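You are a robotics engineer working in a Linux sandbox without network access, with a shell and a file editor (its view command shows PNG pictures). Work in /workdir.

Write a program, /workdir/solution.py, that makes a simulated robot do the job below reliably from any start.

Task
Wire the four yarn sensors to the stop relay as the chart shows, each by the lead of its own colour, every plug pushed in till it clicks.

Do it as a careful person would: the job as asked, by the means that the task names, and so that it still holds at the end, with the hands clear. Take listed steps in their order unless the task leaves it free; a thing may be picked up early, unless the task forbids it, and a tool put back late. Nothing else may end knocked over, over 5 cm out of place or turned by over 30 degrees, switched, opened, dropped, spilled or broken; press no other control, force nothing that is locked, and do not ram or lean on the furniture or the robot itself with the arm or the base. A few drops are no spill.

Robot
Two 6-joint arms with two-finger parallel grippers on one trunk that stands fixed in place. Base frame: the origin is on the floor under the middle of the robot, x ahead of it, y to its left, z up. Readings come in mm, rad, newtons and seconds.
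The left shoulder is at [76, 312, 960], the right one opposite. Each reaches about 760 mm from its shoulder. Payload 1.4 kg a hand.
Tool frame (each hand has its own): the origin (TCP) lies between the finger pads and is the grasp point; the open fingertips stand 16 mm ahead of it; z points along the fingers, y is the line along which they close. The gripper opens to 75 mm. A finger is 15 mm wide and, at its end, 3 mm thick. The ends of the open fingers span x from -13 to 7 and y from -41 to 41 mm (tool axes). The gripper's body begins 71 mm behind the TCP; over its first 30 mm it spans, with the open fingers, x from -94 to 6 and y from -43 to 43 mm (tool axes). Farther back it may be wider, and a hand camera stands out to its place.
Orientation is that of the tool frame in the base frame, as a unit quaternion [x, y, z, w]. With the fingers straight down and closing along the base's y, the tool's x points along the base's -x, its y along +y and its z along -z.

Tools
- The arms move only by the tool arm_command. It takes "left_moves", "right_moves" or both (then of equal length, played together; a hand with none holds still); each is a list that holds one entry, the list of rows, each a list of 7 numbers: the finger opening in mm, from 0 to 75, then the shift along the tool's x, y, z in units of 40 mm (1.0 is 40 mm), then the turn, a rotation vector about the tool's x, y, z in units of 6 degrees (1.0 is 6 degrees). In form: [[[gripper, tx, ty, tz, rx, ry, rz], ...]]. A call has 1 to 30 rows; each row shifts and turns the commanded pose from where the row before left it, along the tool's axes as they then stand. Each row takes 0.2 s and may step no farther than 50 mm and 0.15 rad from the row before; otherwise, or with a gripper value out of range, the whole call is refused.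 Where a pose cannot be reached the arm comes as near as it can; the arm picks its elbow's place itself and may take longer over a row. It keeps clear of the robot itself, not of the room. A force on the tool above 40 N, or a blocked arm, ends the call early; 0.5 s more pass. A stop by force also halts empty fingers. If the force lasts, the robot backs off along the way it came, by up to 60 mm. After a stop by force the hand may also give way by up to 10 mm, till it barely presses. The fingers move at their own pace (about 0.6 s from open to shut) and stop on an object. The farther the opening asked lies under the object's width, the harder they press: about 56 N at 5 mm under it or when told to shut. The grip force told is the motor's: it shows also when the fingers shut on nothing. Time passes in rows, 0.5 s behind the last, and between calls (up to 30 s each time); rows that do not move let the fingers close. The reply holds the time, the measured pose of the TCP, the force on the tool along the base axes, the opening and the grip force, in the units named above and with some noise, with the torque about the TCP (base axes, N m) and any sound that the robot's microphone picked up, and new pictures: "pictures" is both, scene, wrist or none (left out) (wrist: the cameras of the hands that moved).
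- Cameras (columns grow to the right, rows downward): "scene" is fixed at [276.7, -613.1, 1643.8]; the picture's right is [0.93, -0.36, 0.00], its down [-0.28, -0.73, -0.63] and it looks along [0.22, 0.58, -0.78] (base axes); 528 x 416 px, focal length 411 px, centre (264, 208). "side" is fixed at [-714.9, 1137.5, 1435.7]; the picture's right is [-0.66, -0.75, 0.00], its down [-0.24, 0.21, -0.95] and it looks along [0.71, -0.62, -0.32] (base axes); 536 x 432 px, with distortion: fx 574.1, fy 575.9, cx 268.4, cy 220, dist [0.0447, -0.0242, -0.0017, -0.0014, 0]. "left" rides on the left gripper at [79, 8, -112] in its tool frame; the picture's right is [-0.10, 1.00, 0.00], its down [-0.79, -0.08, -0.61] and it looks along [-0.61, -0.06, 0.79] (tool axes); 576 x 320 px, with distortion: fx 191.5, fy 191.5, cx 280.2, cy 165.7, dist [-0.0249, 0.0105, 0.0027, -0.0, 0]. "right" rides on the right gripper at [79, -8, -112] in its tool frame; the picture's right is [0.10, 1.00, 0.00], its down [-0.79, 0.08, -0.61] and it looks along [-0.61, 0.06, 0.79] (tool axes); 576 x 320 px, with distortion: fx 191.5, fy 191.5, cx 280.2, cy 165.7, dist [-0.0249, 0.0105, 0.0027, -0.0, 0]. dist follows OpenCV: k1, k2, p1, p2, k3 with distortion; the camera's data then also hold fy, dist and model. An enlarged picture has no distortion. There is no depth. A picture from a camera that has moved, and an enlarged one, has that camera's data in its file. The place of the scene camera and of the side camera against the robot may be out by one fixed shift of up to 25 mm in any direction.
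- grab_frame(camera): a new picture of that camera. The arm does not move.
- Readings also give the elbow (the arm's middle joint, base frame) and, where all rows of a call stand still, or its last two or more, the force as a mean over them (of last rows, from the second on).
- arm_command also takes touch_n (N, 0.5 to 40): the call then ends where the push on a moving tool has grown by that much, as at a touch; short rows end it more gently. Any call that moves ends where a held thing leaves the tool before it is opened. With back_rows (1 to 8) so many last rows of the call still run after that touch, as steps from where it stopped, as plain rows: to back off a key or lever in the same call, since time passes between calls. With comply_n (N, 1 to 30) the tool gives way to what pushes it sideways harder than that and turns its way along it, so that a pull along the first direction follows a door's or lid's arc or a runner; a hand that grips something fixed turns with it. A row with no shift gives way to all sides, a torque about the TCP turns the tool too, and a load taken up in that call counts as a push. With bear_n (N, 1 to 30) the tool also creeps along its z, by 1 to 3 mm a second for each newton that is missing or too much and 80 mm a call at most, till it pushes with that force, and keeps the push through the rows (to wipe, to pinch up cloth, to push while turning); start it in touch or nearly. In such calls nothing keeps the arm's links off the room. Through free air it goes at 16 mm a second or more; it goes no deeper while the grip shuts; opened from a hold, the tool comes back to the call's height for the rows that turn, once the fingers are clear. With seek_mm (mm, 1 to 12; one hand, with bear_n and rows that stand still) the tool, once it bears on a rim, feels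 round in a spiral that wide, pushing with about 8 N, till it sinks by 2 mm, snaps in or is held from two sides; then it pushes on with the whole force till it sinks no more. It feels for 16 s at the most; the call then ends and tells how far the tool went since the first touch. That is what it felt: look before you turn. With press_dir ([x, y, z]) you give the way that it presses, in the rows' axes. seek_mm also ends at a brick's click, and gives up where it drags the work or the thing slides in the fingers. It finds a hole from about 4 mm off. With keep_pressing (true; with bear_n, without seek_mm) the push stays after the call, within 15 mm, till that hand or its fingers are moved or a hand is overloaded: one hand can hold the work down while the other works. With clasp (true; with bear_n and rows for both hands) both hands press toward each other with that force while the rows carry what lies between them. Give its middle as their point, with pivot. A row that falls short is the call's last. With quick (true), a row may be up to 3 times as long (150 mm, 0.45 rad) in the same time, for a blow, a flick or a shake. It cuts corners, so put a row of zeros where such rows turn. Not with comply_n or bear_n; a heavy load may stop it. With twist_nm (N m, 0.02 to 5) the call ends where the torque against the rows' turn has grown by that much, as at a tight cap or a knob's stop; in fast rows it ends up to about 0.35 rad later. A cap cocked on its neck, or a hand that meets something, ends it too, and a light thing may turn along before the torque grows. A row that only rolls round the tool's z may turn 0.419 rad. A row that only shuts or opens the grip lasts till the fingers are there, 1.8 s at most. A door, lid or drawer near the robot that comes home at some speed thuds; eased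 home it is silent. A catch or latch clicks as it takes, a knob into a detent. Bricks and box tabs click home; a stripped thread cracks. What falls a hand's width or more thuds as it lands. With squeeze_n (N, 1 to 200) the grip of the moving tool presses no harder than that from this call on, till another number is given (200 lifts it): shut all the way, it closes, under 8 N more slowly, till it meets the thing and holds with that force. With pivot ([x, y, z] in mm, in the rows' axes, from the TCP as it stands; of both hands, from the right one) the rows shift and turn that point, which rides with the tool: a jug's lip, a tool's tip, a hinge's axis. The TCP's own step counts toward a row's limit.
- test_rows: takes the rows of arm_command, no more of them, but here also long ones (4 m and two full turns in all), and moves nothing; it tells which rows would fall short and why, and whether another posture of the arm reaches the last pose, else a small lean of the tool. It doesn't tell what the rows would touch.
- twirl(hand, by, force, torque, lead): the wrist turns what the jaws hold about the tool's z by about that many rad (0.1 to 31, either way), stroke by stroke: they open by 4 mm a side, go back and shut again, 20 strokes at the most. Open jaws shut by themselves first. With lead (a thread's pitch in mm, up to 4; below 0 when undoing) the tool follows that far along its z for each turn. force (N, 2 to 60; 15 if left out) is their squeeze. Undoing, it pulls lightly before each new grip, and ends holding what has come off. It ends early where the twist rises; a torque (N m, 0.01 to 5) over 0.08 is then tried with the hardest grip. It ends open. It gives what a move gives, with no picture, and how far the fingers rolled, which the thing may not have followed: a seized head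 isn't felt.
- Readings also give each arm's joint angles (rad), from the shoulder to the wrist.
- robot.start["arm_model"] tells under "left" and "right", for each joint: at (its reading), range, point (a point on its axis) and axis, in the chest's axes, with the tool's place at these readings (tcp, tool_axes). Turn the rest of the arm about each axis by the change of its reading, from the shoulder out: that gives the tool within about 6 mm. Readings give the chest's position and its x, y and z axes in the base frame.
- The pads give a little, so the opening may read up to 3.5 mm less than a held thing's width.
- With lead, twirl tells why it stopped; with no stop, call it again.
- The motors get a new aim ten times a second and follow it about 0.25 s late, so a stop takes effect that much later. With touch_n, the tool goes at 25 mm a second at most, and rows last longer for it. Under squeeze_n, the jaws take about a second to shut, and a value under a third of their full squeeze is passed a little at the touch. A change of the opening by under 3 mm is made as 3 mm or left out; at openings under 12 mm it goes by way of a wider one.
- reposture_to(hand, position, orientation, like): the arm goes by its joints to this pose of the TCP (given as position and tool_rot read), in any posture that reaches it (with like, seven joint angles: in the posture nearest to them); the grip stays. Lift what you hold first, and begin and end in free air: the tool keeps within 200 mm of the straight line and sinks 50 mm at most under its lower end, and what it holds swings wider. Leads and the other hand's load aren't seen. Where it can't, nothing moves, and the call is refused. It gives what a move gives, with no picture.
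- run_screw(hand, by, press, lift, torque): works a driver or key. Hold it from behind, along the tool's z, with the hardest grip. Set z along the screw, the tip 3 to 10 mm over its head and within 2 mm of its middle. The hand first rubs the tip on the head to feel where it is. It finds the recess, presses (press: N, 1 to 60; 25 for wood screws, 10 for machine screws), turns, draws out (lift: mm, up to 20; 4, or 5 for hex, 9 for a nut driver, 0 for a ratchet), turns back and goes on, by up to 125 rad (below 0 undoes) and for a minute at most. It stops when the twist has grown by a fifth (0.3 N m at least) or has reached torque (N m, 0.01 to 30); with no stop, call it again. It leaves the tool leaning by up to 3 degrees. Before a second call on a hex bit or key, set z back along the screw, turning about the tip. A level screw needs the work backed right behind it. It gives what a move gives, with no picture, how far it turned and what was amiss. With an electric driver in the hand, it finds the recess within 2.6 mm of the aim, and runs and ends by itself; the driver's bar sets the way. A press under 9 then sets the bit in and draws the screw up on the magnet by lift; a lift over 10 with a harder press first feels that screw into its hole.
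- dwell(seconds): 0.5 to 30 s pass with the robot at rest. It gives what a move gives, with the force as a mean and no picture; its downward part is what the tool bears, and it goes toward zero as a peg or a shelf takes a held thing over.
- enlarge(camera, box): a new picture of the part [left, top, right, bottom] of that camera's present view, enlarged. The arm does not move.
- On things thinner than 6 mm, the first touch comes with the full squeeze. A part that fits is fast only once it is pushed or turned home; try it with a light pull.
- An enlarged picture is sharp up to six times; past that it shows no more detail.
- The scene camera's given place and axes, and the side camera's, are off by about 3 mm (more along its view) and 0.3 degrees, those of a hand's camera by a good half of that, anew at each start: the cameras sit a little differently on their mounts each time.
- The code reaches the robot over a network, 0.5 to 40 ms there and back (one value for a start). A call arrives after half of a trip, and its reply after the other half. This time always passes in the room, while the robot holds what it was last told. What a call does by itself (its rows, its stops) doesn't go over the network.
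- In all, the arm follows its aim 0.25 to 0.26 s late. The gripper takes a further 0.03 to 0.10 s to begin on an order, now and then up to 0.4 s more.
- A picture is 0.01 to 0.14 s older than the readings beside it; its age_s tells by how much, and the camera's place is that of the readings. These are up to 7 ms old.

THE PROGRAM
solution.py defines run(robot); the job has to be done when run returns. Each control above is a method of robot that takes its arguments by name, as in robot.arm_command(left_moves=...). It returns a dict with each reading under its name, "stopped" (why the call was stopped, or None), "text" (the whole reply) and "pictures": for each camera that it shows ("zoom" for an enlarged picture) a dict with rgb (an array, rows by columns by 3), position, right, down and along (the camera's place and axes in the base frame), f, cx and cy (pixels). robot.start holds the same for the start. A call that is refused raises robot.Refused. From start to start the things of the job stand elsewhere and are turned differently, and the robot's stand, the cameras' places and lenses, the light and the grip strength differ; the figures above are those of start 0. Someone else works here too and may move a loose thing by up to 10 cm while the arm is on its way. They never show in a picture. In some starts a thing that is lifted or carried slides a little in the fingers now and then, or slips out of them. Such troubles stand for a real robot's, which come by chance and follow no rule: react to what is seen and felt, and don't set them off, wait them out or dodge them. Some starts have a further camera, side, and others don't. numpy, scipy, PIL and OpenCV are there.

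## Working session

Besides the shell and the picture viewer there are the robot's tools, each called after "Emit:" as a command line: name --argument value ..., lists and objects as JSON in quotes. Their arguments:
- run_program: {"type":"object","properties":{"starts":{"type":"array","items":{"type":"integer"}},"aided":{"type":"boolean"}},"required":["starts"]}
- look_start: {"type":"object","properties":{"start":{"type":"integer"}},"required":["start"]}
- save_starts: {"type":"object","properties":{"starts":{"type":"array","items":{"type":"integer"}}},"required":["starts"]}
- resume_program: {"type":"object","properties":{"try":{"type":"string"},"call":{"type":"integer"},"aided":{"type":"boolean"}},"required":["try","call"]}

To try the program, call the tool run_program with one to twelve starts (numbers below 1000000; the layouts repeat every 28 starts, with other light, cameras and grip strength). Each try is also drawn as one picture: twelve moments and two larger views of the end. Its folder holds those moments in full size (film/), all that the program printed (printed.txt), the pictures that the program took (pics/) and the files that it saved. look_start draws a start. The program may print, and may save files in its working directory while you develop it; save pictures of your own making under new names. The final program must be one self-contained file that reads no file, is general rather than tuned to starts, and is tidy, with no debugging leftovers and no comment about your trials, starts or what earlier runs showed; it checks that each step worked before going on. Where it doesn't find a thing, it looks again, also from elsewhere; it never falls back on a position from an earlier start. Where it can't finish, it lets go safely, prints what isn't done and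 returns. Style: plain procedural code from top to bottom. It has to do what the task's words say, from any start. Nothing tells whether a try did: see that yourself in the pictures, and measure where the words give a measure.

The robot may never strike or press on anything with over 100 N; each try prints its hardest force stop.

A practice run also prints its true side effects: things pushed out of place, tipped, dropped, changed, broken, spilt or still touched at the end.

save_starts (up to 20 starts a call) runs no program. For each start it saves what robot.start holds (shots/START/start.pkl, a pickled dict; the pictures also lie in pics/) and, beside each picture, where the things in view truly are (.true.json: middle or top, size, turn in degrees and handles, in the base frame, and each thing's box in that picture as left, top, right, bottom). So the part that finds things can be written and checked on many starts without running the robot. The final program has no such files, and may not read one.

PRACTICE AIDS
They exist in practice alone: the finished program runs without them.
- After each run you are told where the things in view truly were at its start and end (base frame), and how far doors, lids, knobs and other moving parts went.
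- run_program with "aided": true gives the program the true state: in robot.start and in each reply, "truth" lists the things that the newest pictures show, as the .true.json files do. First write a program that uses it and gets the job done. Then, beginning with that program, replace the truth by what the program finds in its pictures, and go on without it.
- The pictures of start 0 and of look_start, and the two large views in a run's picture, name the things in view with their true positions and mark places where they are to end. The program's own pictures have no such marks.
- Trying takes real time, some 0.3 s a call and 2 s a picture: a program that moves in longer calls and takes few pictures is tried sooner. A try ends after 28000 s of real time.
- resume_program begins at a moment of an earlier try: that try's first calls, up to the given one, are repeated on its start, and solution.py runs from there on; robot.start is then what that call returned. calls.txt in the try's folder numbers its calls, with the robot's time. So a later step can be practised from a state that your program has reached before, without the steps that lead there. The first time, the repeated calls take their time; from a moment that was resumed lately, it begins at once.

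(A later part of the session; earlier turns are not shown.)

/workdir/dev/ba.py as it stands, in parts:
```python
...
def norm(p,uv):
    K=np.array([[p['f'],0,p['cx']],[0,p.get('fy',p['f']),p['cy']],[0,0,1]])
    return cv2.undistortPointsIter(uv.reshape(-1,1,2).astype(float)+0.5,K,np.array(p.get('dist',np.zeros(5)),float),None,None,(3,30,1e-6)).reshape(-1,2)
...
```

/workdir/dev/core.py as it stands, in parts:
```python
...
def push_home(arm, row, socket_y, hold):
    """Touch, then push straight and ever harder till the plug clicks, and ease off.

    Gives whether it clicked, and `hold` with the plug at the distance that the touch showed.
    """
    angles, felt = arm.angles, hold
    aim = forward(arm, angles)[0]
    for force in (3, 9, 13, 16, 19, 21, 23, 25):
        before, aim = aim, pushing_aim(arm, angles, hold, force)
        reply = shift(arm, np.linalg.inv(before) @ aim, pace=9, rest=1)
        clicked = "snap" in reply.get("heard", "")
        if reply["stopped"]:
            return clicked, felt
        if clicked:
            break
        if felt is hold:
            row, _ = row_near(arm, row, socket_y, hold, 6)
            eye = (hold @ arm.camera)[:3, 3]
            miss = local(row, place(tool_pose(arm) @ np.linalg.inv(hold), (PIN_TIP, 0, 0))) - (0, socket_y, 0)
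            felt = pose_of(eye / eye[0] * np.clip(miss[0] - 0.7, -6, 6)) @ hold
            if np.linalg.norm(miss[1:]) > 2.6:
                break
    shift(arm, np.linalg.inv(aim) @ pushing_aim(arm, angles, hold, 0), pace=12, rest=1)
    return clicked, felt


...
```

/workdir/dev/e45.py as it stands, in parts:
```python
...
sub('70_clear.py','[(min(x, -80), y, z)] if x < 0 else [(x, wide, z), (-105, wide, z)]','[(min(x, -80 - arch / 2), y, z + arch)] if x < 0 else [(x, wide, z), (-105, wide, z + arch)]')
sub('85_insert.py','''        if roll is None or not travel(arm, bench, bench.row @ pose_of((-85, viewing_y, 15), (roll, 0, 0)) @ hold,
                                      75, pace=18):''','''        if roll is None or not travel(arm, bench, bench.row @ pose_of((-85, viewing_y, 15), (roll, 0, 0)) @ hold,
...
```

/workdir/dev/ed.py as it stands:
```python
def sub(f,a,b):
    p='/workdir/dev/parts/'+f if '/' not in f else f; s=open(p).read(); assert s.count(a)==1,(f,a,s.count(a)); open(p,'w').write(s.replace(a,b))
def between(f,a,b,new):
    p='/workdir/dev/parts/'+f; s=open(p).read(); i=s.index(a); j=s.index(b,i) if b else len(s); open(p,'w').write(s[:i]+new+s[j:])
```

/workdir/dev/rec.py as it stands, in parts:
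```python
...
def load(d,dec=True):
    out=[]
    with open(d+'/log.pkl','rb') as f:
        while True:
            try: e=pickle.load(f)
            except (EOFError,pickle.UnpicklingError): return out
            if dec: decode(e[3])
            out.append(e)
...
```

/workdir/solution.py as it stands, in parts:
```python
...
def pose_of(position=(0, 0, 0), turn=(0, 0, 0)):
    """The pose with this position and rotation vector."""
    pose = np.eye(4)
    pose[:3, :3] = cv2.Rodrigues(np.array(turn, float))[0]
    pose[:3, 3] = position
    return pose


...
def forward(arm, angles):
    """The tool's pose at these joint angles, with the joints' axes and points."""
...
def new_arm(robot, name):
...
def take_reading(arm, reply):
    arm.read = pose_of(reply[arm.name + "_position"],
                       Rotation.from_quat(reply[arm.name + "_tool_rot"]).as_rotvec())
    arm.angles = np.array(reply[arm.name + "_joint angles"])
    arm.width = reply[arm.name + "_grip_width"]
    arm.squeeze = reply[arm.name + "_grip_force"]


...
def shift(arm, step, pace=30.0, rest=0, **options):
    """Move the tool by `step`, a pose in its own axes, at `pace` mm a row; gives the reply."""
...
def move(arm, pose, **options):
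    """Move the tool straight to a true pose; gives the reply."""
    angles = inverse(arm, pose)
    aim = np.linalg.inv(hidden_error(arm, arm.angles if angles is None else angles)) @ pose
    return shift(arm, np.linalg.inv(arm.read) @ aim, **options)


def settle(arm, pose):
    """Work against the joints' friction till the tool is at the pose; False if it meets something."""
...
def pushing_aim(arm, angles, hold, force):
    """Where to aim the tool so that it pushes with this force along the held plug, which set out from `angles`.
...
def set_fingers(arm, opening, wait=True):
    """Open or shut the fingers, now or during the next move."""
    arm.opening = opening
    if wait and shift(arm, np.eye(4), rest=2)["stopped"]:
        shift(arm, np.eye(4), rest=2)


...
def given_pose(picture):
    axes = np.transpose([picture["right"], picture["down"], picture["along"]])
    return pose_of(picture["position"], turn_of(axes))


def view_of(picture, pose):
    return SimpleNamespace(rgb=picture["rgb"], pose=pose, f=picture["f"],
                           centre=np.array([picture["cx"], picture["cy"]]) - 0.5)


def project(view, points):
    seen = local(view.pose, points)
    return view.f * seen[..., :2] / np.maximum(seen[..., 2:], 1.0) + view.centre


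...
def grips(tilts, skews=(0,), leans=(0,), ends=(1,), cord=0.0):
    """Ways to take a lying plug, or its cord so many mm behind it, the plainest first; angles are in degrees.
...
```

View /workdir/runs/027_start56/film.png

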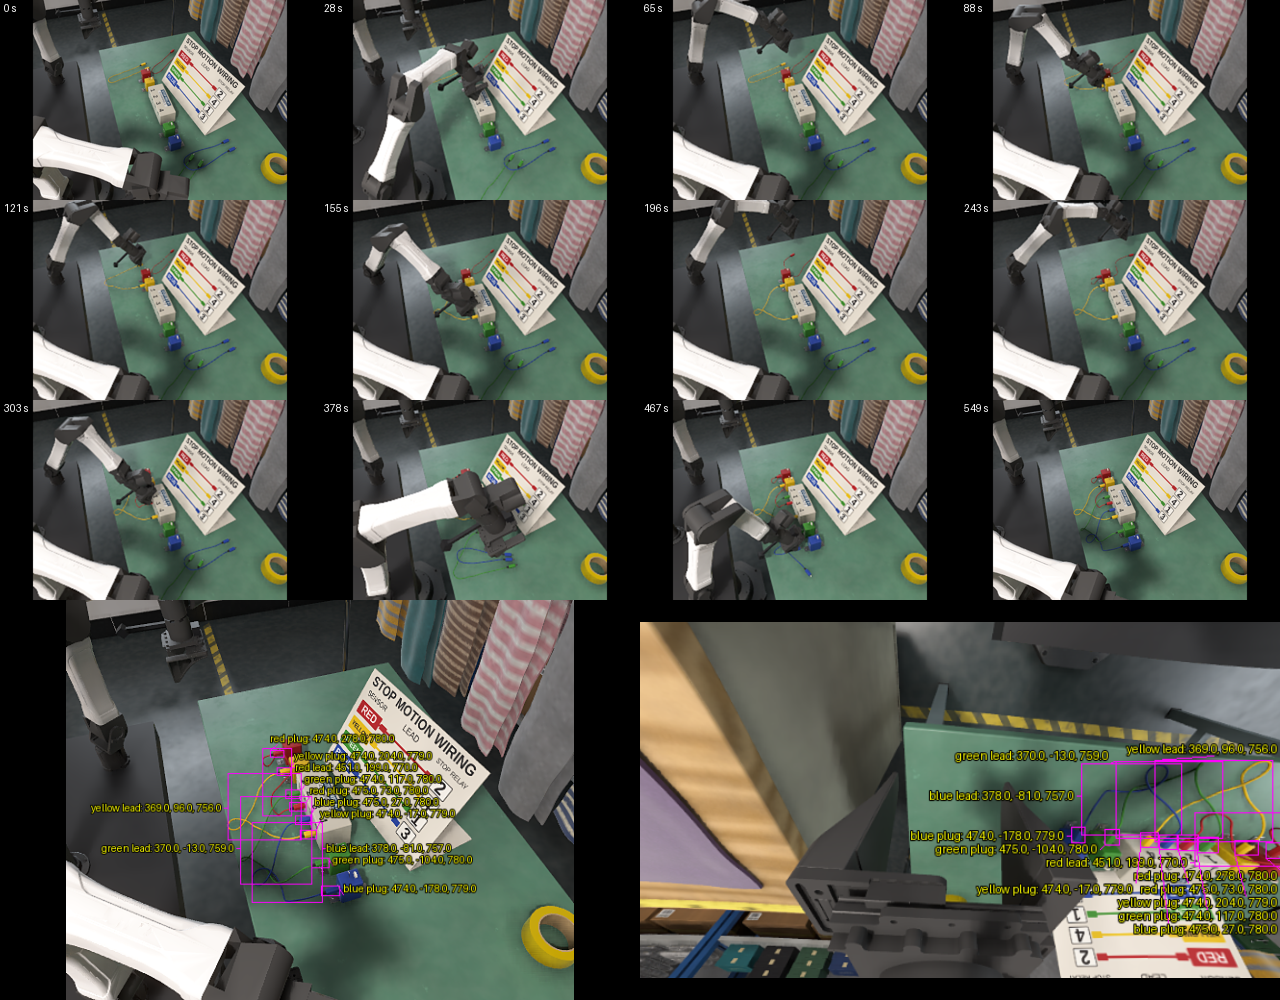

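Emit:
run_program --starts '[69,70,71,73,74,75,78,80,81,82]'

```text
start 69: the program ran to its end; ended at 410 s after 358 calls; force stops 0; side effects: none; picture: runs/028_start69/film.png
truly, at the start (base frame, mm): red lead middle [424.0, 494.0, 742.0]; red plug middle [560.0, 485.0, 746.0], turned -104.0 degrees; red plug middle [549.0, 440.0, 746.0], turned -104.0 degrees; yellow lead middle [405.0, 360.0, 742.0]; yellow plug middle [541.0, 382.0, 746.0], turned -90.0 degrees; yellow plug middle [540.0, 336.0, 746.0], turned -90.0 degrees; green lead middle [481.0, -210.0, 742.0]; green plug middle [620.0, -222.0, 746.0], turned -123.0 degrees; green plug middle [595.0, -260.0, 746.0], turned -123.0 degrees; blue lead middle [425.0, -411.0, 742.0]; blue plug middle [547.0, -350.0, 746.0], turned -73.0 degrees; blue plug middle [560.0, -394.0, 746.0], turned -73.0 degrees
truly, at the end (base frame, mm): red lead middle [370.0, 179.0, 756.0]; red plug middle [475.0, 73.0, 780.0], turned -91.0 degrees; red plug middle [474.0, 278.0, 780.0], turned -89.0 degrees; yellow lead middle [371.0, 95.0, 754.0]; yellow plug middle [474.0, -17.0, 779.0], turned -91.0 degrees; yellow plug middle [475.0, 204.0, 779.0], turned -89.0 degrees; green lead middle [406.0, -25.0, 771.0]; green plug middle [474.0, 117.0, 780.0], turned -88.0 degrees; green plug middle [474.0, -104.0, 780.0], turned -91.0 degrees; blue lead middle [367.0, -76.0, 757.0]; blue plug middle [474.0, -178.0, 779.0], turned -90.0 degrees; blue plug middle [474.0, 27.0, 779.0], turned -90.0 degrees
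Wired, all plugs clicked: red to 2, yellow to 4, green to 1, blue to 3

start 70: the program ran to its end; ended at 542 s after 425 calls; force stops 0; side effects: none; picture: runs/028_start70/film.png
truly, at the start (base frame, mm): red lead middle [568.0, 403.0, 743.0]; red plug middle [708.0, 432.0, 746.0], turned -83.0 degrees; red plug middle [696.0, 392.0, 746.0], turned -89.0 degrees; yellow lead middle [615.0, 328.0, 742.0]; yellow plug middle [748.0, 298.0, 746.0], turned -110.0 degrees; yellow plug middle [732.0, 255.0, 746.0], turned -113.0 degrees; green lead middle [404.0, -304.0, 742.0]; green plug middle [537.0, -274.0, 746.0], turned -87.0 degrees; green plug middle [540.0, -320.0, 746.0], turned -87.0 degrees; blue lead middle [636.0, -342.0, 742.0]; blue plug middle [760.0, -284.0, 746.0], turned -74.0 degrees; blue plug middle [772.0, -328.0, 746.0], turned -74.0 degrees
truly, at the end (base frame, mm): red lead middle [369.0, 127.0, 753.0]; red plug middle [475.0, 23.0, 780.0], turned -91.0 degrees; red plug middle [475.0, 228.0, 780.0], turned -89.0 degrees; yellow lead middle [369.0, 47.0, 756.0]; yellow plug middle [474.0, -67.0, 779.0], turned -91.0 degrees; yellow plug middle [475.0, 154.0, 780.0], turned -90.0 degrees; green lead middle [370.0, -42.0, 759.0]; green plug middle [475.0, 67.0, 780.0], turned -89.0 degrees; green plug middle [473.0, -154.0, 780.0], turned -90.0 degrees; blue lead middle [367.0, -128.0, 756.0]; blue plug middle [474.0, -228.0, 780.0], turned -90.0 degrees; blue plug middle [475.0, -23.0, 780.0], turned -88.0 degrees
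Wired, all plugs clicked: red to 2, yellow to 4, green to 1, blue to 3

start 71: the program ran to its end; ended at 487 s after 399 calls; force stops 0; side effects: none; picture: runs/028_start71/film.png
truly, at the start (base frame, mm): red lead middle [426.0, 336.0, 742.0]; red plug middle [539.0, 419.0, 746.0], turned -56.0 degrees; red plug middle [551.0, 379.0, 746.0], turned -68.0 degrees; yellow lead middle [558.0, 301.0, 742.0]; yellow plug middle [688.0, 342.0, 746.0], turned -84.0 degrees; yellow plug middle [695.0, 296.0, 746.0], turned -84.0 degrees; green lead middle [620.0, -282.0, 742.0]; green plug middle [756.0, -268.0, 746.0], turned -94.0 degrees; green plug middle [753.0, -314.0, 746.0], turned -94.0 degrees; blue lead middle [573.0, -336.0, 742.0]; blue plug middle [709.0, -371.0, 746.0], turned -126.0 degrees; blue plug middle [682.0, -408.0, 746.0], turned -126.0 degrees
truly, at the end (base frame, mm): red lead middle [377.0, 132.0, 755.0]; red plug middle [474.0, 23.0, 779.0], turned -90.0 degrees; red plug middle [475.0, 228.0, 780.0], turned -90.0 degrees; yellow lead middle [385.0, 53.0, 761.0]; yellow plug middle [475.0, 154.0, 780.0], turned -89.0 degrees; yellow plug middle [474.0, -67.0, 779.0], turned 89.0 degrees; green lead middle [352.0, -44.0, 755.0]; green plug middle [474.0, 67.0, 779.0], turned -89.0 degrees; green plug middle [474.0, -153.0, 780.0], turned -91.0 degrees; blue lead middle [368.0, -123.0, 756.0]; blue plug middle [474.0, -228.0, 779.0], turned -90.0 degrees; blue plug middle [474.0, -23.0, 780.0], turned -90.0 degrees
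Wired, all plugs clicked: red to 2, yellow to 4, green to 1, blue to 3

start 73: the program ran to its end; ended at 426 s after 362 calls; force stops 0; side effects: none; picture: runs/028_start73/film.png
truly, at the start (base frame, mm): red lead middle [570.0, 453.0, 742.0]; red plug middle [707.0, 453.0, 746.0], turned -100.0 degrees; red plug middle [699.0, 408.0, 746.0], turned -100.0 degrees; yellow lead middle [446.0, 318.0, 742.0]; yellow plug middle [574.0, 367.0, 746.0], turned -79.0 degrees; yellow plug middle [583.0, 322.0, 746.0], turned -79.0 degrees; green lead middle [438.0, -313.0, 742.0]; green plug middle [573.0, -332.0, 746.0], turned -88.0 degrees; blue lead middle [451.0, -452.0, 742.0]; blue plug middle [588.0, -450.0, 746.0], turned -99.0 degrees; blue plug middle [581.0, -495.0, 746.0], turned -99.0 degrees
truly, at the end (base frame, mm): red lead middle [368.0, 129.0, 755.0]; red plug middle [475.0, 23.0, 780.0], turned -91.0 degrees; red plug middle [474.0, 228.0, 779.0], turned -90.0 degrees; yellow lead middle [370.0, 46.0, 755.0]; yellow plug middle [474.0, -67.0, 779.0], turned -91.0 degrees; yellow plug middle [475.0, 154.0, 780.0], turned -90.0 degrees; green lead middle [371.0, -46.0, 758.0]; green plug middle [475.0, -154.0, 780.0], turned -90.0 degrees; green plug middle [474.0, 67.0, 780.0], turned -88.0 degrees; blue lead middle [367.0, -126.0, 757.0]; blue plug middle [474.0, -228.0, 779.0], turned -90.0 degrees; blue plug middle [474.0, -22.0, 780.0], turned -91.0 degrees
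Wired, all plugs clicked: red to 2, yellow to 4, green to 1, blue to 3

start 74: the program ran to its end; ended at 510 s after 403 calls; force stops 0; side effects: none; picture: runs/028_start74/film.png
truly, at the start (base frame, mm): red lead middle [611.0, 405.0, 742.0]; red plug middle [745.0, 436.0, 746.0], turned -86.0 degrees; red plug middle [747.0, 390.0, 746.0], turned -86.0 degrees; yellow lead middle [562.0, 284.0, 742.0]; yellow plug middle [696.0, 311.0, 746.0], turned -89.0 degrees; green lead middle [610.0, -335.0, 742.0]; green plug middle [733.0, -275.0, 746.0], turned -74.0 degrees; green plug middle [746.0, -319.0, 746.0], turned -74.0 degrees; blue lead middle [493.0, -350.0, 743.0]; blue plug middle [615.0, -412.0, 747.0], turned -127.0 degrees; blue plug middle [588.0, -449.0, 746.0], turned -126.0 degrees
truly, at the end (base frame, mm): red lead middle [365.0, 132.0, 755.0]; red plug middle [475.0, 23.0, 779.0], turned -90.0 degrees; red plug middle [474.0, 228.0, 780.0], turned -89.0 degrees; yellow lead middle [366.0, 63.0, 752.0]; yellow plug middle [474.0, -67.0, 779.0], turned -2.0 degrees; yellow plug middle [475.0, 154.0, 780.0], turned -90.0 degrees; green lead middle [371.0, -46.0, 756.0]; green plug middle [474.0, -154.0, 780.0], turned -90.0 degrees; green plug middle [474.0, 67.0, 780.0], turned -89.0 degrees; blue lead middle [371.0, -141.0, 759.0]; blue plug middle [474.0, -228.0, 780.0], turned -90.0 degrees; blue plug middle [474.0, -23.0, 780.0], turned -90.0 degrees
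Wired, all plugs clicked: red to 2, yellow to 4, green to 1, blue to 3

start 75: the program ran to its end; ended at 458 s after 390 calls; force stops 0; side effects: none; picture: runs/028_start75/film.png
truly, at the start (base frame, mm): red lead middle [591.0, 400.0, 742.0]; red plug middle [728.0, 399.0, 746.0], turned -100.0 degrees; red plug middle [720.0, 354.0, 746.0], turned -100.0 degrees; yellow lead middle [589.0, 236.0, 742.0]; yellow plug middle [711.0, 286.0, 746.0], turned -68.0 degrees; yellow plug middle [729.0, 243.0, 746.0], turned -68.0 degrees; green lead middle [569.0, -446.0, 742.0]; green plug middle [677.0, -362.0, 746.0], turned -62.0 degrees; green plug middle [699.0, -402.0, 746.0], turned -62.0 degrees; blue lead middle [442.0, -538.0, 742.0]; blue plug middle [573.0, -499.0, 746.0], turned -75.0 degrees; blue plug middle [579.0, -542.0, 746.0], turned -85.0 degrees
truly, at the end (base frame, mm): red lead middle [367.0, 79.0, 756.0]; red plug middle [475.0, -27.0, 780.0], turned -90.0 degrees; red plug middle [474.0, 178.0, 780.0], turned -89.0 degrees; yellow lead middle [391.0, -8.0, 758.0]; yellow plug middle [475.0, 104.0, 780.0], turned -90.0 degrees; yellow plug middle [474.0, -117.0, 780.0], turned 89.0 degrees; green lead middle [370.0, -96.0, 757.0]; green plug middle [475.0, -204.0, 780.0], turned -90.0 degrees; green plug middle [475.0, 17.0, 780.0], turned -89.0 degrees; blue lead middle [366.0, -176.0, 758.0]; blue plug middle [474.0, -278.0, 779.0], turned -91.0 degrees; blue plug middle [474.0, -72.0, 779.0], turned -91.0 degrees
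Wired, all plugs clicked: red to 2, yellow to 4, green to 1, blue to 3

start 78: the program ran to its end; ended at 542 s after 428 calls; force stops 0; side effects: none; picture: runs/028_start78/film.png
truly, at the start (base frame, mm): red lead middle [602.0, 452.0, 742.0]; red plug middle [737.0, 470.0, 746.0], turned -92.0 degrees; red plug middle [736.0, 424.0, 746.0], turned -92.0 degrees; yellow lead middle [394.0, 349.0, 742.0]; yellow plug middle [521.0, 399.0, 746.0], turned -78.0 degrees; yellow plug middle [531.0, 354.0, 746.0], turned -78.0 degrees; green lead middle [449.0, -235.0, 742.0]; green plug middle [581.0, -270.0, 746.0], turned -115.0 degrees; green plug middle [562.0, -312.0, 746.0], turned -115.0 degrees; blue lead middle [618.0, -321.0, 742.0]; blue plug middle [723.0, -228.0, 746.0], turned -68.0 degrees; blue plug middle [740.0, -271.0, 746.0], turned -68.0 degrees
truly, at the end (base frame, mm): red lead middle [367.0, 179.0, 754.0]; red plug middle [475.0, 73.0, 780.0], turned -91.0 degrees; red plug middle [474.0, 278.0, 779.0], turned -89.0 degrees; yellow lead middle [370.0, 96.0, 755.0]; yellow plug middle [474.0, -17.0, 779.0], turned -91.0 degrees; yellow plug middle [475.0, 204.0, 780.0], turned -89.0 degrees; green lead middle [389.0, -4.0, 757.0]; green plug middle [475.0, -104.0, 780.0], turned -90.0 degrees; green plug middle [474.0, 117.0, 780.0], turned -88.0 degrees; blue lead middle [367.0, -76.0, 756.0]; blue plug middle [475.0, -178.0, 780.0], turned -90.0 degrees; blue plug middle [475.0, 27.0, 780.0], turned -90.0 degrees
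Wired, all plugs clicked: red to 2, yellow to 4, green to 1, blue to 3

start 80: the program ran to its end; ended at 424 s after 368 calls; force stops 0; side effects: none; picture: runs/028_start80/film.png
truly, at the start (base frame, mm): red lead middle [441.0, 391.0, 742.0]; red plug middle [578.0, 387.0, 746.0], turned -101.0 degrees; red plug middle [569.0, 342.0, 746.0], turned -101.0 degrees; yellow lead middle [436.0, 280.0, 742.0]; yellow plug middle [572.0, 300.0, 746.0], turned -92.0 degrees; yellow plug middle [570.0, 254.0, 746.0], turned -92.0 degrees; green lead middle [452.0, -342.0, 742.0]; green plug middle [588.0, -360.0, 746.0], turned -107.0 degrees; green plug middle [574.0, -404.0, 746.0], turned -107.0 degrees; blue lead middle [559.0, -450.0, 742.0]; blue plug middle [673.0, -373.0, 746.0], turned -66.0 degrees; blue plug middle [691.0, -415.0, 746.0], turned -66.0 degrees
truly, at the end (base frame, mm): red lead middle [367.0, 78.0, 756.0]; red plug middle [475.0, -27.0, 780.0], turned -91.0 degrees; red plug middle [475.0, 178.0, 780.0], turned -90.0 degrees; yellow lead middle [369.0, -4.0, 755.0]; yellow plug middle [474.0, -117.0, 779.0], turned -92.0 degrees; yellow plug middle [474.0, 104.0, 780.0], turned -89.0 degrees; green lead middle [382.0, -100.0, 757.0]; green plug middle [474.0, -204.0, 780.0], turned -90.0 degrees; green plug middle [475.0, 17.0, 780.0], turned -89.0 degrees; blue lead middle [367.0, -180.0, 755.0]; blue plug middle [474.0, -278.0, 779.0], turned -90.0 degrees; blue plug middle [474.0, -73.0, 780.0], turned -90.0 degrees
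Wired, all plugs clicked: red to 2, yellow to 4, green to 1, blue to 3

start 81: the program ran to its end; ended at 482 s after 388 calls; force stops 0; side effects: none; picture: runs/028_start81/film.png
truly, at the start (base frame, mm): red lead middle [644.0, 384.0, 742.0]; red plug middle [765.0, 321.0, 746.0], turned -127.0 degrees; red plug middle [737.0, 284.0, 746.0], turned -127.0 degrees; yellow lead middle [415.0, 353.0, 742.0]; yellow plug middle [552.0, 357.0, 746.0], turned -98.0 degrees; yellow plug middle [546.0, 312.0, 746.0], turned -98.0 degrees; green lead middle [483.0, -393.0, 742.0]; green plug middle [575.0, -292.0, 746.0], turned -52.0 degrees; green plug middle [604.0, -328.0, 746.0], turned -52.0 degrees; blue lead middle [586.0, -315.0, 744.0]; blue plug middle [716.0, -280.0, 746.0], turned -84.0 degrees; blue plug middle [721.0, -326.0, 746.0], turned -84.0 degrees
truly, at the end (base frame, mm): red lead middle [370.0, 127.0, 756.0]; red plug middle [474.0, 23.0, 779.0], turned -90.0 degrees; red plug middle [475.0, 228.0, 780.0], turned -89.0 degrees; yellow lead middle [369.0, 46.0, 755.0]; yellow plug middle [474.0, -67.0, 779.0], turned -91.0 degrees; yellow plug middle [474.0, 154.0, 779.0], turned -90.0 degrees; green lead middle [370.0, -46.0, 759.0]; green plug middle [474.0, -154.0, 780.0], turned -90.0 degrees; green plug middle [474.0, 67.0, 780.0], turned -89.0 degrees; blue lead middle [374.0, -130.0, 756.0]; blue plug middle [475.0, -228.0, 780.0], turned -91.0 degrees; blue plug middle [474.0, -22.0, 780.0], turned -90.0 degrees
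Wired, all plugs clicked: red to 2, yellow to 4, green to 1, blue to 3

start 82: the program ran to its end; ended at 466 s after 379 calls; force stops 0; side effects: none; picture: runs/028_start82/film.png
truly, at the start (base frame, mm): red lead middle [543.0, 415.0, 742.0]; red plug middle [678.0, 437.0, 746.0], turned -90.0 degrees; red plug middle [677.0, 391.0, 746.0], turned -90.0 degrees; yellow lead middle [382.0, 289.0, 742.0]; yellow plug middle [502.0, 354.0, 746.0], turned -71.0 degrees; yellow plug middle [517.0, 310.0, 746.0], turned -71.0 degrees; green lead middle [497.0, -303.0, 742.0]; green plug middle [633.0, -313.0, 746.0], turned -104.0 degrees; green plug middle [622.0, -358.0, 746.0], turned -104.0 degrees; blue lead middle [599.0, -401.0, 742.0]; blue plug middle [718.0, -331.0, 746.0], turned -72.0 degrees; blue plug middle [732.0, -375.0, 746.0], turned -72.0 degrees
truly, at the end (base frame, mm): red lead middle [367.0, 129.0, 755.0]; red plug middle [475.0, 23.0, 780.0], turned -91.0 degrees; red plug middle [475.0, 228.0, 780.0], turned -89.0 degrees; yellow lead middle [370.0, 46.0, 756.0]; yellow plug middle [475.0, -67.0, 780.0], turned -91.0 degrees; yellow plug middle [475.0, 154.0, 780.0], turned -90.0 degrees; green lead middle [372.0, -46.0, 757.0]; green plug middle [474.0, -154.0, 779.0], turned -91.0 degrees; green plug middle [475.0, 67.0, 780.0], turned -89.0 degrees; blue lead middle [368.0, -131.0, 755.0]; blue plug middle [474.0, -228.0, 779.0], turned -90.0 degrees; blue plug middle [475.0, -23.0, 780.0], turned -90.0 degrees
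Wired, all plugs clicked: red to 2, yellow to 4, green to 1, blue to 3
```

```bash
cd /workdir; cp solution.py dev/final_028.py; ls runs/028_start70 | head; sed -n 1,5p runs/028_start70/calls.txt | cut -c1-250; grep -n -i "snap\|click" runs/028_start70/calls.txt | cut -c1-200; ls runs/028_start70/pics | tail -8; cat dev/res.py; cat dev/devsolution.py
```

```text
calls.txt
film
film.png
pics
printed.txt
solution.py
1 0.8 s arm_command
2 1.5 s arm_command
3 1.5 s enlarge
4 6.0 s arm_command
5 6.1 s enlarge
450_zoom.json
450_zoom.png
453_zoom.json
453_zoom.png
463_zoom.json
463_zoom.png
466_zoom.json
466_zoom.png
import pickle
from rec import *
from core import *
np.set_printoptions(suppress=True,precision=1,linewidth=200)
def restore(robot,d,openings=(75,75)):
    d='/workdir/runs/'+d
    R=Replay(d); arms=[new_arm(R,n) for n in SIDE]; row,cal=pickle.load(open(d+'/cal.pkl','rb'))
    r=robot.dwell(seconds=0.5)
    for a,c,o in zip(arms,cal,openings):
        a.robot=robot; a.offsets,a.misplaced=c; take_reading(a,r); a.opening=o
    return arms,row
def pp(P): return f'{P[:3,3]}{np.degrees(turn_of(P))}'
def extra(r):
    return [l for l in r['text'].split('\n') if not l.startswith(('left_','right_','chest','clock','left joints','right joints'))]
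def draw(v,P,im=None,col=(255,0,255)):
    im=v.rgb.copy() if im is None else im
    pts,_=outline(v,P)
    for p in project(v,place(P,np.r_[pts,tube_points((-15,4),(-25,2.8),(23,2.5))])): cv2.circle(im,tuple(np.round(p*8).astype(int).tolist()),4,col,-1,cv2.LINE_AA,3)
    return im
import sys
sys.path.insert(0,'/workdir/dev')
import importlib.util
spec=importlib.util.spec_from_file_location('devtrace','/workdir/dev/trace.py'); m=importlib.util.module_from_spec(spec); spec.loader.exec_module(m)
def run(robot): m.run(robot)
```

```bash
cd /workdir; f=$(ls shots/*/pics/*scene*.true.json | head -1); head -c 900 $f; echo; ls runs/028_start70/pics | grep png | tr '\n' ' ' | sed 's/_zoom.png//g'; echo; awk '{printf "%s%s ", $1, substr($4,1,1)}' runs/028_start70/calls.txt | cut -c900-2200
```

```text
{"time_s": 0.0, "things": [{"name": "red lead", "centre": [652.0, 377.0, 742.0], "corners": [[731.0, 460.0, 746.0], [566.0, 332.0, 742.0], [581.0, 310.0, 742.0], [757.0, 422.0, 746.0]], "top_z": 746.0, "box": [244, 103, 288, 143]}, {"name": "red plug", "centre": [750.0, 473.0, 746.0], "size": [13.0, 13.0, 50.0], "yaw": -56.0, "tilt": 90, "foot_top_z": [740.0, 753.0], "box": [276, 95, 285, 104]}, {"name": "red plug", "centre": [776.0, 435.0, 746.0], "size": [13.0, 13.0, 50.0], "yaw": -56.0, "tilt": 90, "foot_top_z": [740.0, 753.0]}, {"name": "yellow lead", "centre": [406.0, 359.0, 742.0], "corners": [[512.0, 404.0, 746.0], [309.0, 356.0, 742.0], [313.0, 323.0, 742.0], [521.0, 359.0, 746.0]], "top_z": 746.0, "box": [162, 128, 224, 162]}, {"name": "yellow plug", "centre": [534.0, 409.0, 746.0], "size": [13.0, 13.0, 50.0], "yaw": -79.0, "tilt": 90, "foot_top_z": [740.0, 753.0], "box": [220, 
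000_left.png 000_right.png 000_scene.png 000_side.png 003 006 007 008 010 011 012 015 016 018 019 023 024 025 028 029 030 032 033 036 037 041 045 046 047 048 052 055 060 066 069 071 073 075 078 081 091 092 093 094 098 102 108 115 117 119 121 123 125 129 139 140 141 142 146 159 160 161 162 166 168 173 179 181 183 185 187 189 193 203 204 205 206 209 213 218 225 227 229 231 233 235 238 250 251 252 253 256 260 265 269 271 273 275 278 280 283 293 294 295 296 299 302 317 318 319 320 324 326 330 336 339 341 343 345 347 350 359 360 361 362 365 379 380 381 382 385 388 392 397 399 401 403 405 407 410 419 420 421 422 425 428 433 440 442 444 446 448 450 453 463 466 
2a 203e 204a 205e 206a 207e 208a 209a 210e 211a 212a 213a 214a 215a 216a 217a 218a 219a 220e 221e 222e 223e 224a 225a 226e 227a 228a 229e 230a 231a 232a 233a 234e 235a 236a 237a 238e 239a 240e 241a 242e 243a 244e 245a 246e 247a 248e 249a 250a 251e 252a 253a 254a 255a 256a 257a 258a 259a 260e 261e 262e 263e 264a 265a 266e 267a 268a 269e 270a 271a 272a 273a 274a 275a 276a 277a 278a 279a 280a 281a 282a 283e 284e 285e 286e 287a 288a 289e 290a 291e 292a 293a 294a 295e 296a 297a 298a 299a 300a 301e 302a 303e 304a 305e 306a 307e 308a 309e 310a 311e 312a 313a 314e 315a 316a 317a 318a 319a 320a 321a 322e 323e 324e 325e 326a 327a 328e 329a 330a 331a 332a 333a 334a 335a 336a 337a 338a 339a 340a 341e 342e 343e 344e 345a 346a 347e 348a 349a 350e 351a 352a 353a 354e 355a 356a 357a 358e 359a 360e 361a 362e 363a 364e 365a 366e 367a 368e 369a 370a 371e 372a 373a 374a 375a 376a 377a 378a 379e 380e 381e 382e 383a 384a 385e 386a 387a 388e 389a 390a 391a 392a 393e 394a 395a 396a 397a 398a 399e 400a 401e 402a 403e 404a 405e 406a 407e 408a 409e 410a 411a 412e 413a 414a 415a 416a 417a 418a 419a 420a 421e 422a 423a 424e 425a 
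```

```bash
cd /workdir; python3 - <<'E'
import json,glob
for f in sorted(glob.glob('runs/028_start70/pics/*zoom.json')):
    d=json.load(open(f)); print(f.split('/')[-1][:3],[round(x) for x in d['position']],end='; ')
E
```

```text
003 [488, -792, 1485]; 006 [314, 175, 980]; 007 [314, 175, 980]; 008 [314, 175, 980]; 010 [352, 30, 987]; 011 [352, 30, 987]; 012 [352, 30, 987]; 015 [257, -22, 868]; 016 [257, -22, 868]; 018 [234, 206, 880]; 019 [234, 206, 880]; 023 [308, -180, 982]; 024 [308, -180, 982]; 025 [308, -180, 982]; 028 [349, -20, 984]; 029 [349, -20, 984]; 030 [349, -20, 984]; 032 [256, 30, 872]; 033 [256, 30, 872]; 036 [235, -202, 883]; 037 [235, -202, 883]; 041 [299, 17, 1077]; 045 [315, 390, 1150]; 046 [315, 390, 1150]; 047 [315, 390, 1150]; 048 [315, 390, 1150]; 052 [552, 397, 848]; 055 [551, 394, 804]; 060 [548, 393, 802]; 066 [257, 200, 829]; 069 [287, 237, 804]; 071 [298, 236, 807]; 073 [305, 236, 810]; 075 [311, 236, 812]; 078 [315, 235, 812]; 081 [322, 234, 814]; 091 [319, 388, 1155]; 092 [319, 388, 1155]; 093 [319, 388, 1155]; 094 [319, 388, 1155]; 098 [538, 392, 862]; 102 [542, 386, 819]; 108 [541, 382, 822]; 115 [260, 28, 847]; 117 [292, 33, 823]; 119 [305, 32, 823]; 121 [311, 31, 827]; 123 [318, 32, 829]; 125 [323, 32, 830]; 129 [328, 31, 831]; 139 [312, 384, 1159]; 140 [312, 384, 1159]; 141 [312, 384, 1159]; 142 [312, 384, 1159]; 146 [564, 338, 832]; 159 [321, 387, 1156]; 160 [321, 387, 1156]; 161 [321, 387, 1156]; 162 [321, 387, 1156]; 166 [473, 379, 858]; 168 [466, 379, 822]; 173 [466, 379, 819]; 179 [259, 197, 835]; 181 [285, 162, 811]; 183 [300, 157, 812]; 185 [308, 160, 815]; 187 [313, 161, 818]; 189 [317, 162, 820]; 193 [323, 160, 820]; 203 [312, 388, 1156]; 204 [312, 388, 1156]; 205 [312, 388, 1156]; 206 [312, 388, 1156]; 209 [542, 331, 860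]; 213 [539, 336, 820]; 218 [540, 333, 818]; 225 [262, -62, 844]; 227 [289, -58, 816]; 229 [302, -61, 822]; 231 [310, -60, 824]; 233 [316, -60, 826]; 235 [320, -60, 828]; 238 [326, -61, 829]; 250 [316, -383, 1152]; 251 [316, -383, 1152]; 252 [316, -383, 1152]; 253 [316, -383, 1152]; 256 [397, -324, 855]; 260 [398, -333, 816]; 265 [400, -334, 818]; 269 [265, -197, 844]; 271 [289, -160, 818]; 273 [303, -156, 822]; 275 [313, -160, 825]; 278 [319, -160, 826]; 280 [322, -158, 829]; 283 [328, -159, 829]; 293 [315, -383, 1153]; 294 [315, -383, 1153]; 295 [315, -383, 1153]; 296 [315, -383, 1153]; 299 [444, -195, 928]; 302 [440, -194, 888]; 317 [317, -382, 1150]; 318 [317, -382, 1150]; 319 [317, -382, 1150]; 320 [317, -382, 1150]; 324 [385, -291, 854]; 326 [384, -294, 818]; 330 [378, -296, 818]; 336 [260, 65, 847]; 339 [283, 59, 820]; 341 [301, 61, 826]; 343 [309, 63, 828]; 345 [314, 63, 830]; 347 [318, 61, 832]; 350 [324, 62, 832]; 359 [314, -389, 1153]; 360 [314, -389, 1153]; 361 [314, -389, 1153]; 362 [314, -389, 1153]; 365 [577, -334, 831]; 379 [316, -384, 1154]; 380 [316, -384, 1154]; 381 [316, -384, 1154]; 382 [316, -384, 1154]; 385 [473, -413, 861]; 388 [473, -424, 816]; 392 [467, -425, 818]; 397 [260, -195, 845]; 399 [286, -235, 820]; 401 [300, -236, 820]; 403 [308, -234, 823]; 405 [313, -234, 825]; 407 [318, -233, 828]; 410 [324, -234, 829]; 419 [316, -382, 1150]; 420 [316, -382, 1150]; 421 [316, -382, 1150]; 422 [316, -382, 1150]; 425 [551, -341, 859]; 428 [554, -347, 817]; 433 [550, -350, 816]; 440 [261, -24, 845]; 442 [286, -30, 817]; 444 [299, -29, 824]; 446 [309, -27, 828]; 448 [315, -27, 829]; 450 [318, -26, 830]; 453 [327, -27, 832]; 463 [277, 143, 936]; 466 [275, -136, 935]; 
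```

Emit:
save_starts --starts '[70]'

```text
shots/70: start.pkl, pics/000_scene.true.json, pics/000_right.true.json, pics/000_left.true.json, pics/000_side.true.json
```

```bash
cd /workdir; cat > dev/exp_latch.py <<'E'
import sys,json,pickle
sys.path.insert(0,'/workdir/dev')
from res import *
inv=np.linalg.inv
def run(robot):
    st=pickle.load(open('/workdir/shots/70/start.pkl','rb'))
    arm=new_arm(SimpleNamespace(start=st),'right'); arm.robot=robot; take_reading(arm,robot.dwell(seconds=0.5))
    at=given_pose(json.load(open('/workdir/runs/028_start70/pics/283_zoom.json')))@inv(arm.camera)
    sc=view_of(st['pictures']['scene'],given_pose(st['pictures']['scene'])); c=project(sc,np.array([474,-154,780.]))
    def truth(tag,r=None):
        t=robot.enlarge(camera='scene',box=[int(c[0]-44),int(c[1]-35),int(c[0]+44),int(c[1]+35)])['truth']
        t=t['things'] if isinstance(t,dict) and 'things' in t else t
        print(tag,[(x['centre'][0],x.get('box')) for x in t if x['name']=='green plug' and x['centre'][1]<-100],r and (r.get('heard'),r['stopped'],round(r['right_wrist_force'][0]),round(r['right_position'][0],1),r['right_grip_width']))
    truth('start')
    at=pose_of((7,0,0))@at; arm.opening=22.
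    move(arm,pose_of((-20,0,90))@at@pose_of((0,0,-45))); move(arm,at@pose_of((0,0,-45))); move(arm,at,pace=8,rest=1); settle(arm,at)
    set_fingers(arm,0.); truth('gripped %.1f'%arm.width)
    hold=grips([36])[0].hold; angles=arm.angles; aim=forward(arm,angles)[0]
    for F in (9,16,21,25,0,-4,-8,-12,-16,-20,-25,-30):
        before,aim=aim,pushing_aim(arm,angles,hold,F)
        r=shift(arm,inv(before)@aim,pace=9,rest=1); truth(F,r)
E
cp dev/exp_latch.py solution.py
```

```text
(no output)
```

Emit:
resume_program --try "028_start70" --call 425 --aided true

```text
start 70: the program ran to its end; ended at 573 s after 32 calls; force stops 0; side effects: sm green lead b is still touched; sm green lead is still touched; picture: runs/030_start70/film.png
truly, at the start (base frame, mm): red lead middle [568.0, 403.0, 743.0]; red plug middle [708.0, 432.0, 746.0], turned -83.0 degrees; red plug middle [696.0, 392.0, 746.0], turned -89.0 degrees; yellow lead middle [615.0, 328.0, 742.0]; yellow plug middle [748.0, 298.0, 746.0], turned -110.0 degrees; yellow plug middle [732.0, 255.0, 746.0], turned -113.0 degrees; green lead middle [404.0, -304.0, 742.0]; green plug middle [537.0, -274.0, 746.0], turned -87.0 degrees; green plug middle [540.0, -320.0, 746.0], turned -87.0 degrees; blue lead middle [636.0, -342.0, 742.0]; blue plug middle [760.0, -284.0, 746.0], turned -74.0 degrees; blue plug middle [772.0, -328.0, 746.0], turned -74.0 degrees
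truly, at the end (base frame, mm): red lead middle [369.0, 127.0, 753.0]; red plug middle [475.0, 23.0, 780.0], turned -91.0 degrees; red plug middle [475.0, 228.0, 780.0], turned -89.0 degrees; yellow lead middle [369.0, 47.0, 756.0]; yellow plug middle [474.0, -67.0, 779.0], turned -91.0 degrees; yellow plug middle [475.0, 154.0, 780.0], turned -89.0 degrees; green lead middle [303.0, -80.0, 794.0]; green plug middle [474.0, 67.0, 780.0], turned -87.0 degrees; green plug middle [185.0, -213.0, 797.0], turned -78.0 degrees; blue lead middle [357.0, -125.0, 784.0]; blue plug middle [474.0, -228.0, 780.0], turned -91.0 degrees; blue plug middle [475.0, -23.0, 780.0], turned -88.0 degrees
start [(473.0, None)] None
gripped 12.2 [(473.0, None)] None
9 [(473.0, None)] (None, None, -8, 470.1, 12.0)
16 [(475.0, None)] (None, None, -17, 473.3, 12.0)
21 [(475.0, None)] (None, None, -22, 475.0, 12.0)
25 [(475.0, None)] (None, 'stopped in row 6 (right hand): the arm was blocked; the commanded pose is now the measured one', 0, 469.2, 12.0)
0 [(314.0, None)] ('pop', None, 4, 309.5, 12.0)
-4 [(186.0, None)] (None, None, 2, 184.9, 12.0)
-8 [(186.0, None)] (None, None, 2, 184.9, 12.0)
-12 [(186.0, None)] (None, None, 2, 184.8, 12.0)
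-16 [(186.0, None)] (None, None, 3, 184.8, 12.0)
-20 [(185.0, None)] (None, None, 2, 184.2, 12.0)
-25 [(185.0, None)] (None, None, 2, 184.2, 12.0)
-30 [(185.0, None)] (None, None, 2, 184.2, 12.0)
```

```bash
cd /workdir; cat > solution.py <<'E'
def run(robot):
    print({k:v for k,v in robot.start.items() if k in ('heard','stopped','right_position','right_wrist_force','right_grip_width')})
E
```

```text
(no output)
```

Emit:
resume_program --try "028_start70" --call 254

```text
start 70: the program ran to its end; ended at 315 s after 0 calls; force stops 0; side effects: sm green lead b is still touched; picture: runs/031_start70/film.png
truly, at the start (base frame, mm): red lead middle [568.0, 403.0, 743.0]; red plug middle [708.0, 432.0, 746.0], turned -83.0 degrees; red plug middle [696.0, 392.0, 746.0], turned -89.0 degrees; yellow lead middle [615.0, 328.0, 742.0]; yellow plug middle [748.0, 298.0, 746.0], turned -110.0 degrees; yellow plug middle [732.0, 255.0, 746.0], turned -113.0 degrees; green lead middle [404.0, -304.0, 742.0]; green plug middle [537.0, -274.0, 746.0], turned -87.0 degrees; green plug middle [540.0, -320.0, 746.0], turned -87.0 degrees; blue lead middle [636.0, -342.0, 742.0]; blue plug middle [760.0, -284.0, 746.0], turned -74.0 degrees; blue plug middle [772.0, -328.0, 746.0], turned -74.0 degrees
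truly, at the end (base frame, mm): red lead middle [369.0, 127.0, 753.0]; red plug middle [475.0, 23.0, 780.0], turned -91.0 degrees; red plug middle [475.0, 228.0, 780.0], turned -89.0 degrees; yellow lead middle [369.0, 47.0, 756.0]; yellow plug middle [474.0, -67.0, 779.0], turned -91.0 degrees; yellow plug middle [475.0, 154.0, 780.0], turned -90.0 degrees; green lead middle [387.0, -145.0, 748.0]; green plug middle [496.0, -263.0, 746.0], turned -135.0 degrees; green plug middle [473.0, -154.0, 779.0], turned -90.0 degrees; blue lead middle [636.0, -342.0, 742.0]; blue plug middle [760.0, -284.0, 746.0], turned -74.0 degrees; blue plug middle [772.0, -328.0, 746.0], turned -74.0 degrees; wiring chart middle [818.0, -23.0, 873.0], turned -101.0 degrees
{'stopped': None, 'right_position': [471.4, -154.5, 794.3], 'right_wrist_force': [-14.1, 1.2, -2.9], 'right_grip_width': 12.0, 'heard': 'snap'}
```

Emit:
resume_program --try "028_start70" --call 257

```text
start 70: the program ran to its end; ended at 320 s after 0 calls; force stops 0; side effects: none; picture: runs/032_start70/film.png
truly, at the start (base frame, mm): red lead middle [568.0, 403.0, 743.0]; red plug middle [708.0, 432.0, 746.0], turned -83.0 degrees; red plug middle [696.0, 392.0, 746.0], turned -89.0 degrees; yellow lead middle [615.0, 328.0, 742.0]; yellow plug middle [748.0, 298.0, 746.0], turned -110.0 degrees; yellow plug middle [732.0, 255.0, 746.0], turned -113.0 degrees; green lead middle [404.0, -304.0, 742.0]; green plug middle [537.0, -274.0, 746.0], turned -87.0 degrees; green plug middle [540.0, -320.0, 746.0], turned -87.0 degrees; blue lead middle [636.0, -342.0, 742.0]; blue plug middle [760.0, -284.0, 746.0], turned -74.0 degrees; blue plug middle [772.0, -328.0, 746.0],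 turned -74.0 degrees
truly, at the end (base frame, mm): red lead middle [369.0, 127.0, 753.0]; red plug middle [475.0, 23.0, 780.0], turned -91.0 degrees; red plug middle [475.0, 228.0, 780.0], turned -89.0 degrees; yellow lead middle [369.0, 47.0, 756.0]; yellow plug middle [474.0, -67.0, 779.0], turned -91.0 degrees; yellow plug middle [475.0, 154.0, 780.0], turned -90.0 degrees; green lead middle [387.0, -145.0, 749.0]; green plug middle [496.0, -263.0, 746.0], turned -135.0 degrees; green plug middle [473.0, -154.0, 780.0], turned -90.0 degrees; blue lead middle [636.0, -342.0, 742.0]; blue plug middle [760.0, -284.0, 746.0], turned -74.0 degrees; blue plug middle [772.0, -328.0, 746.0], turned -74.0 degrees; wiring chart middle [818.0, -23.0, 873.0], turned -101.0 degrees
{'stopped': None, 'right_position': [443.9, -155.7, 824.4], 'right_wrist_force': [3.1, 1.7, -1.4], 'right_grip_width': 22.1}
```

```bash
cd /workdir/dev; cat > e47.py <<'E'
from ed import *
sub('85_insert.py','''"""Touch, then push straight and ever harder till the plug clicks, and ease off.
''','''"""Touch, push straight and ever harder till the plug clicks, push once more to seat it fully, and ease off.
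''')
sub('85_insert.py','''    angles, felt = arm.angles, hold
''','''    angles, felt, clicked = arm.angles, hold, False
''')
sub('85_insert.py','''        clicked = "snap" in reply.get("heard", "")
''','''        home, clicked = clicked, clicked or "snap" in reply.get("heard", "")
''')
sub('85_insert.py','''        if clicked:
            break
        if felt is hold:
''','''        if home:
            break
        if felt is hold and not clicked:
''')
E
python3 e47.py && bash build.sh; cp core.py ../solution.py; cd ..; ls runs/028_start70/film; python3 - <<'E'
import glob,cv2,numpy as np
from scipy import ndimage
for d in sorted(glob.glob('runs/02[2-8]_*')):
    fs=sorted(glob.glob(d+'/film/*.png'))
    ims=[cv2.imread(f) for f in fs]; ims=[i for i in ims if i.shape==ims[0].shape]
    def white(i):
        m=ndimage.binary_opening(i.min(2)>0.7*np.percentile(ims[0].min(2),99),iterations=1); return m
    a=ims[0].astype(np.float32).mean(2); b=ims[-1].astype(np.float32).mean(2)
    p=cv2.goodFeaturesToTrack(a,300,0.05,4); q,st,err=cv2.calcOpticalFlowPyrLK(a.astype(np.uint8),b.astype(np.uint8),p,None)
    mv=np.linalg.norm((q-p)[:,0],axis=1)
    print(d[5:],len(ims),len(p),round(float((mv<0.5).mean()),2),end=' | ')
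E
```

```text
00_0s.png
01_26s.png
02_59s.png
03_84s.png
04_115s.png
05_148s.png
06_184s.png
07_232s.png
08_289s.png
09_366s.png
10_453s.png
11_542s.png
022_start21 12 300 0.8 | 022_start23 12 300 0.8 | 022_start9 12 295 0.8 | 023_start21 12 300 0.81 | 023_start36 12 300 0.75 | 023_start38 12 242 0.6 | 023_start44 12 300 0.76 | 023_start48 12 300 0.77 | 023_start55 12 295 0.84 | 024_start29 12 300 0.84 | 024_start30 12 300 0.78 | 024_start31 12 300 0.82 | 024_start33 12 300 0.81 | 025_start29 12 300 0.83 | 025_start32 12 292 0.77 | 025_start34 12 300 0.84 | 025_start40 12 300 0.84 | 026_start40 12 300 0.79 | 027_start56 12 270 0.83 | 027_start63 12 300 0.75 | 027_start67 12 300 0.83 | 028_start69 12 300 0.79 | 028_start70 12 239 0.78 | 028_start71 12 300 0.75 | 028_start73 12 300 0.83 | 028_start74 12 290 0.8 | 028_start75 12 300 0.82 | 028_start78 12 284 0.81 | 028_start80 12 295 0.83 | 028_start81 12 300 0.79 | 028_start82 12 300 0.79 | 
```

```bash
cd /workdir; python3 - <<'E'
import glob,cv2,numpy as np
fs=sorted(glob.glob('runs/023_start38/film/*.png'))
cv2.imwrite('dev/v/b.png',np.hstack([cv2.imread(fs[0]),cv2.imread(fs[-1])]))
E
```

```text
(no output)
```

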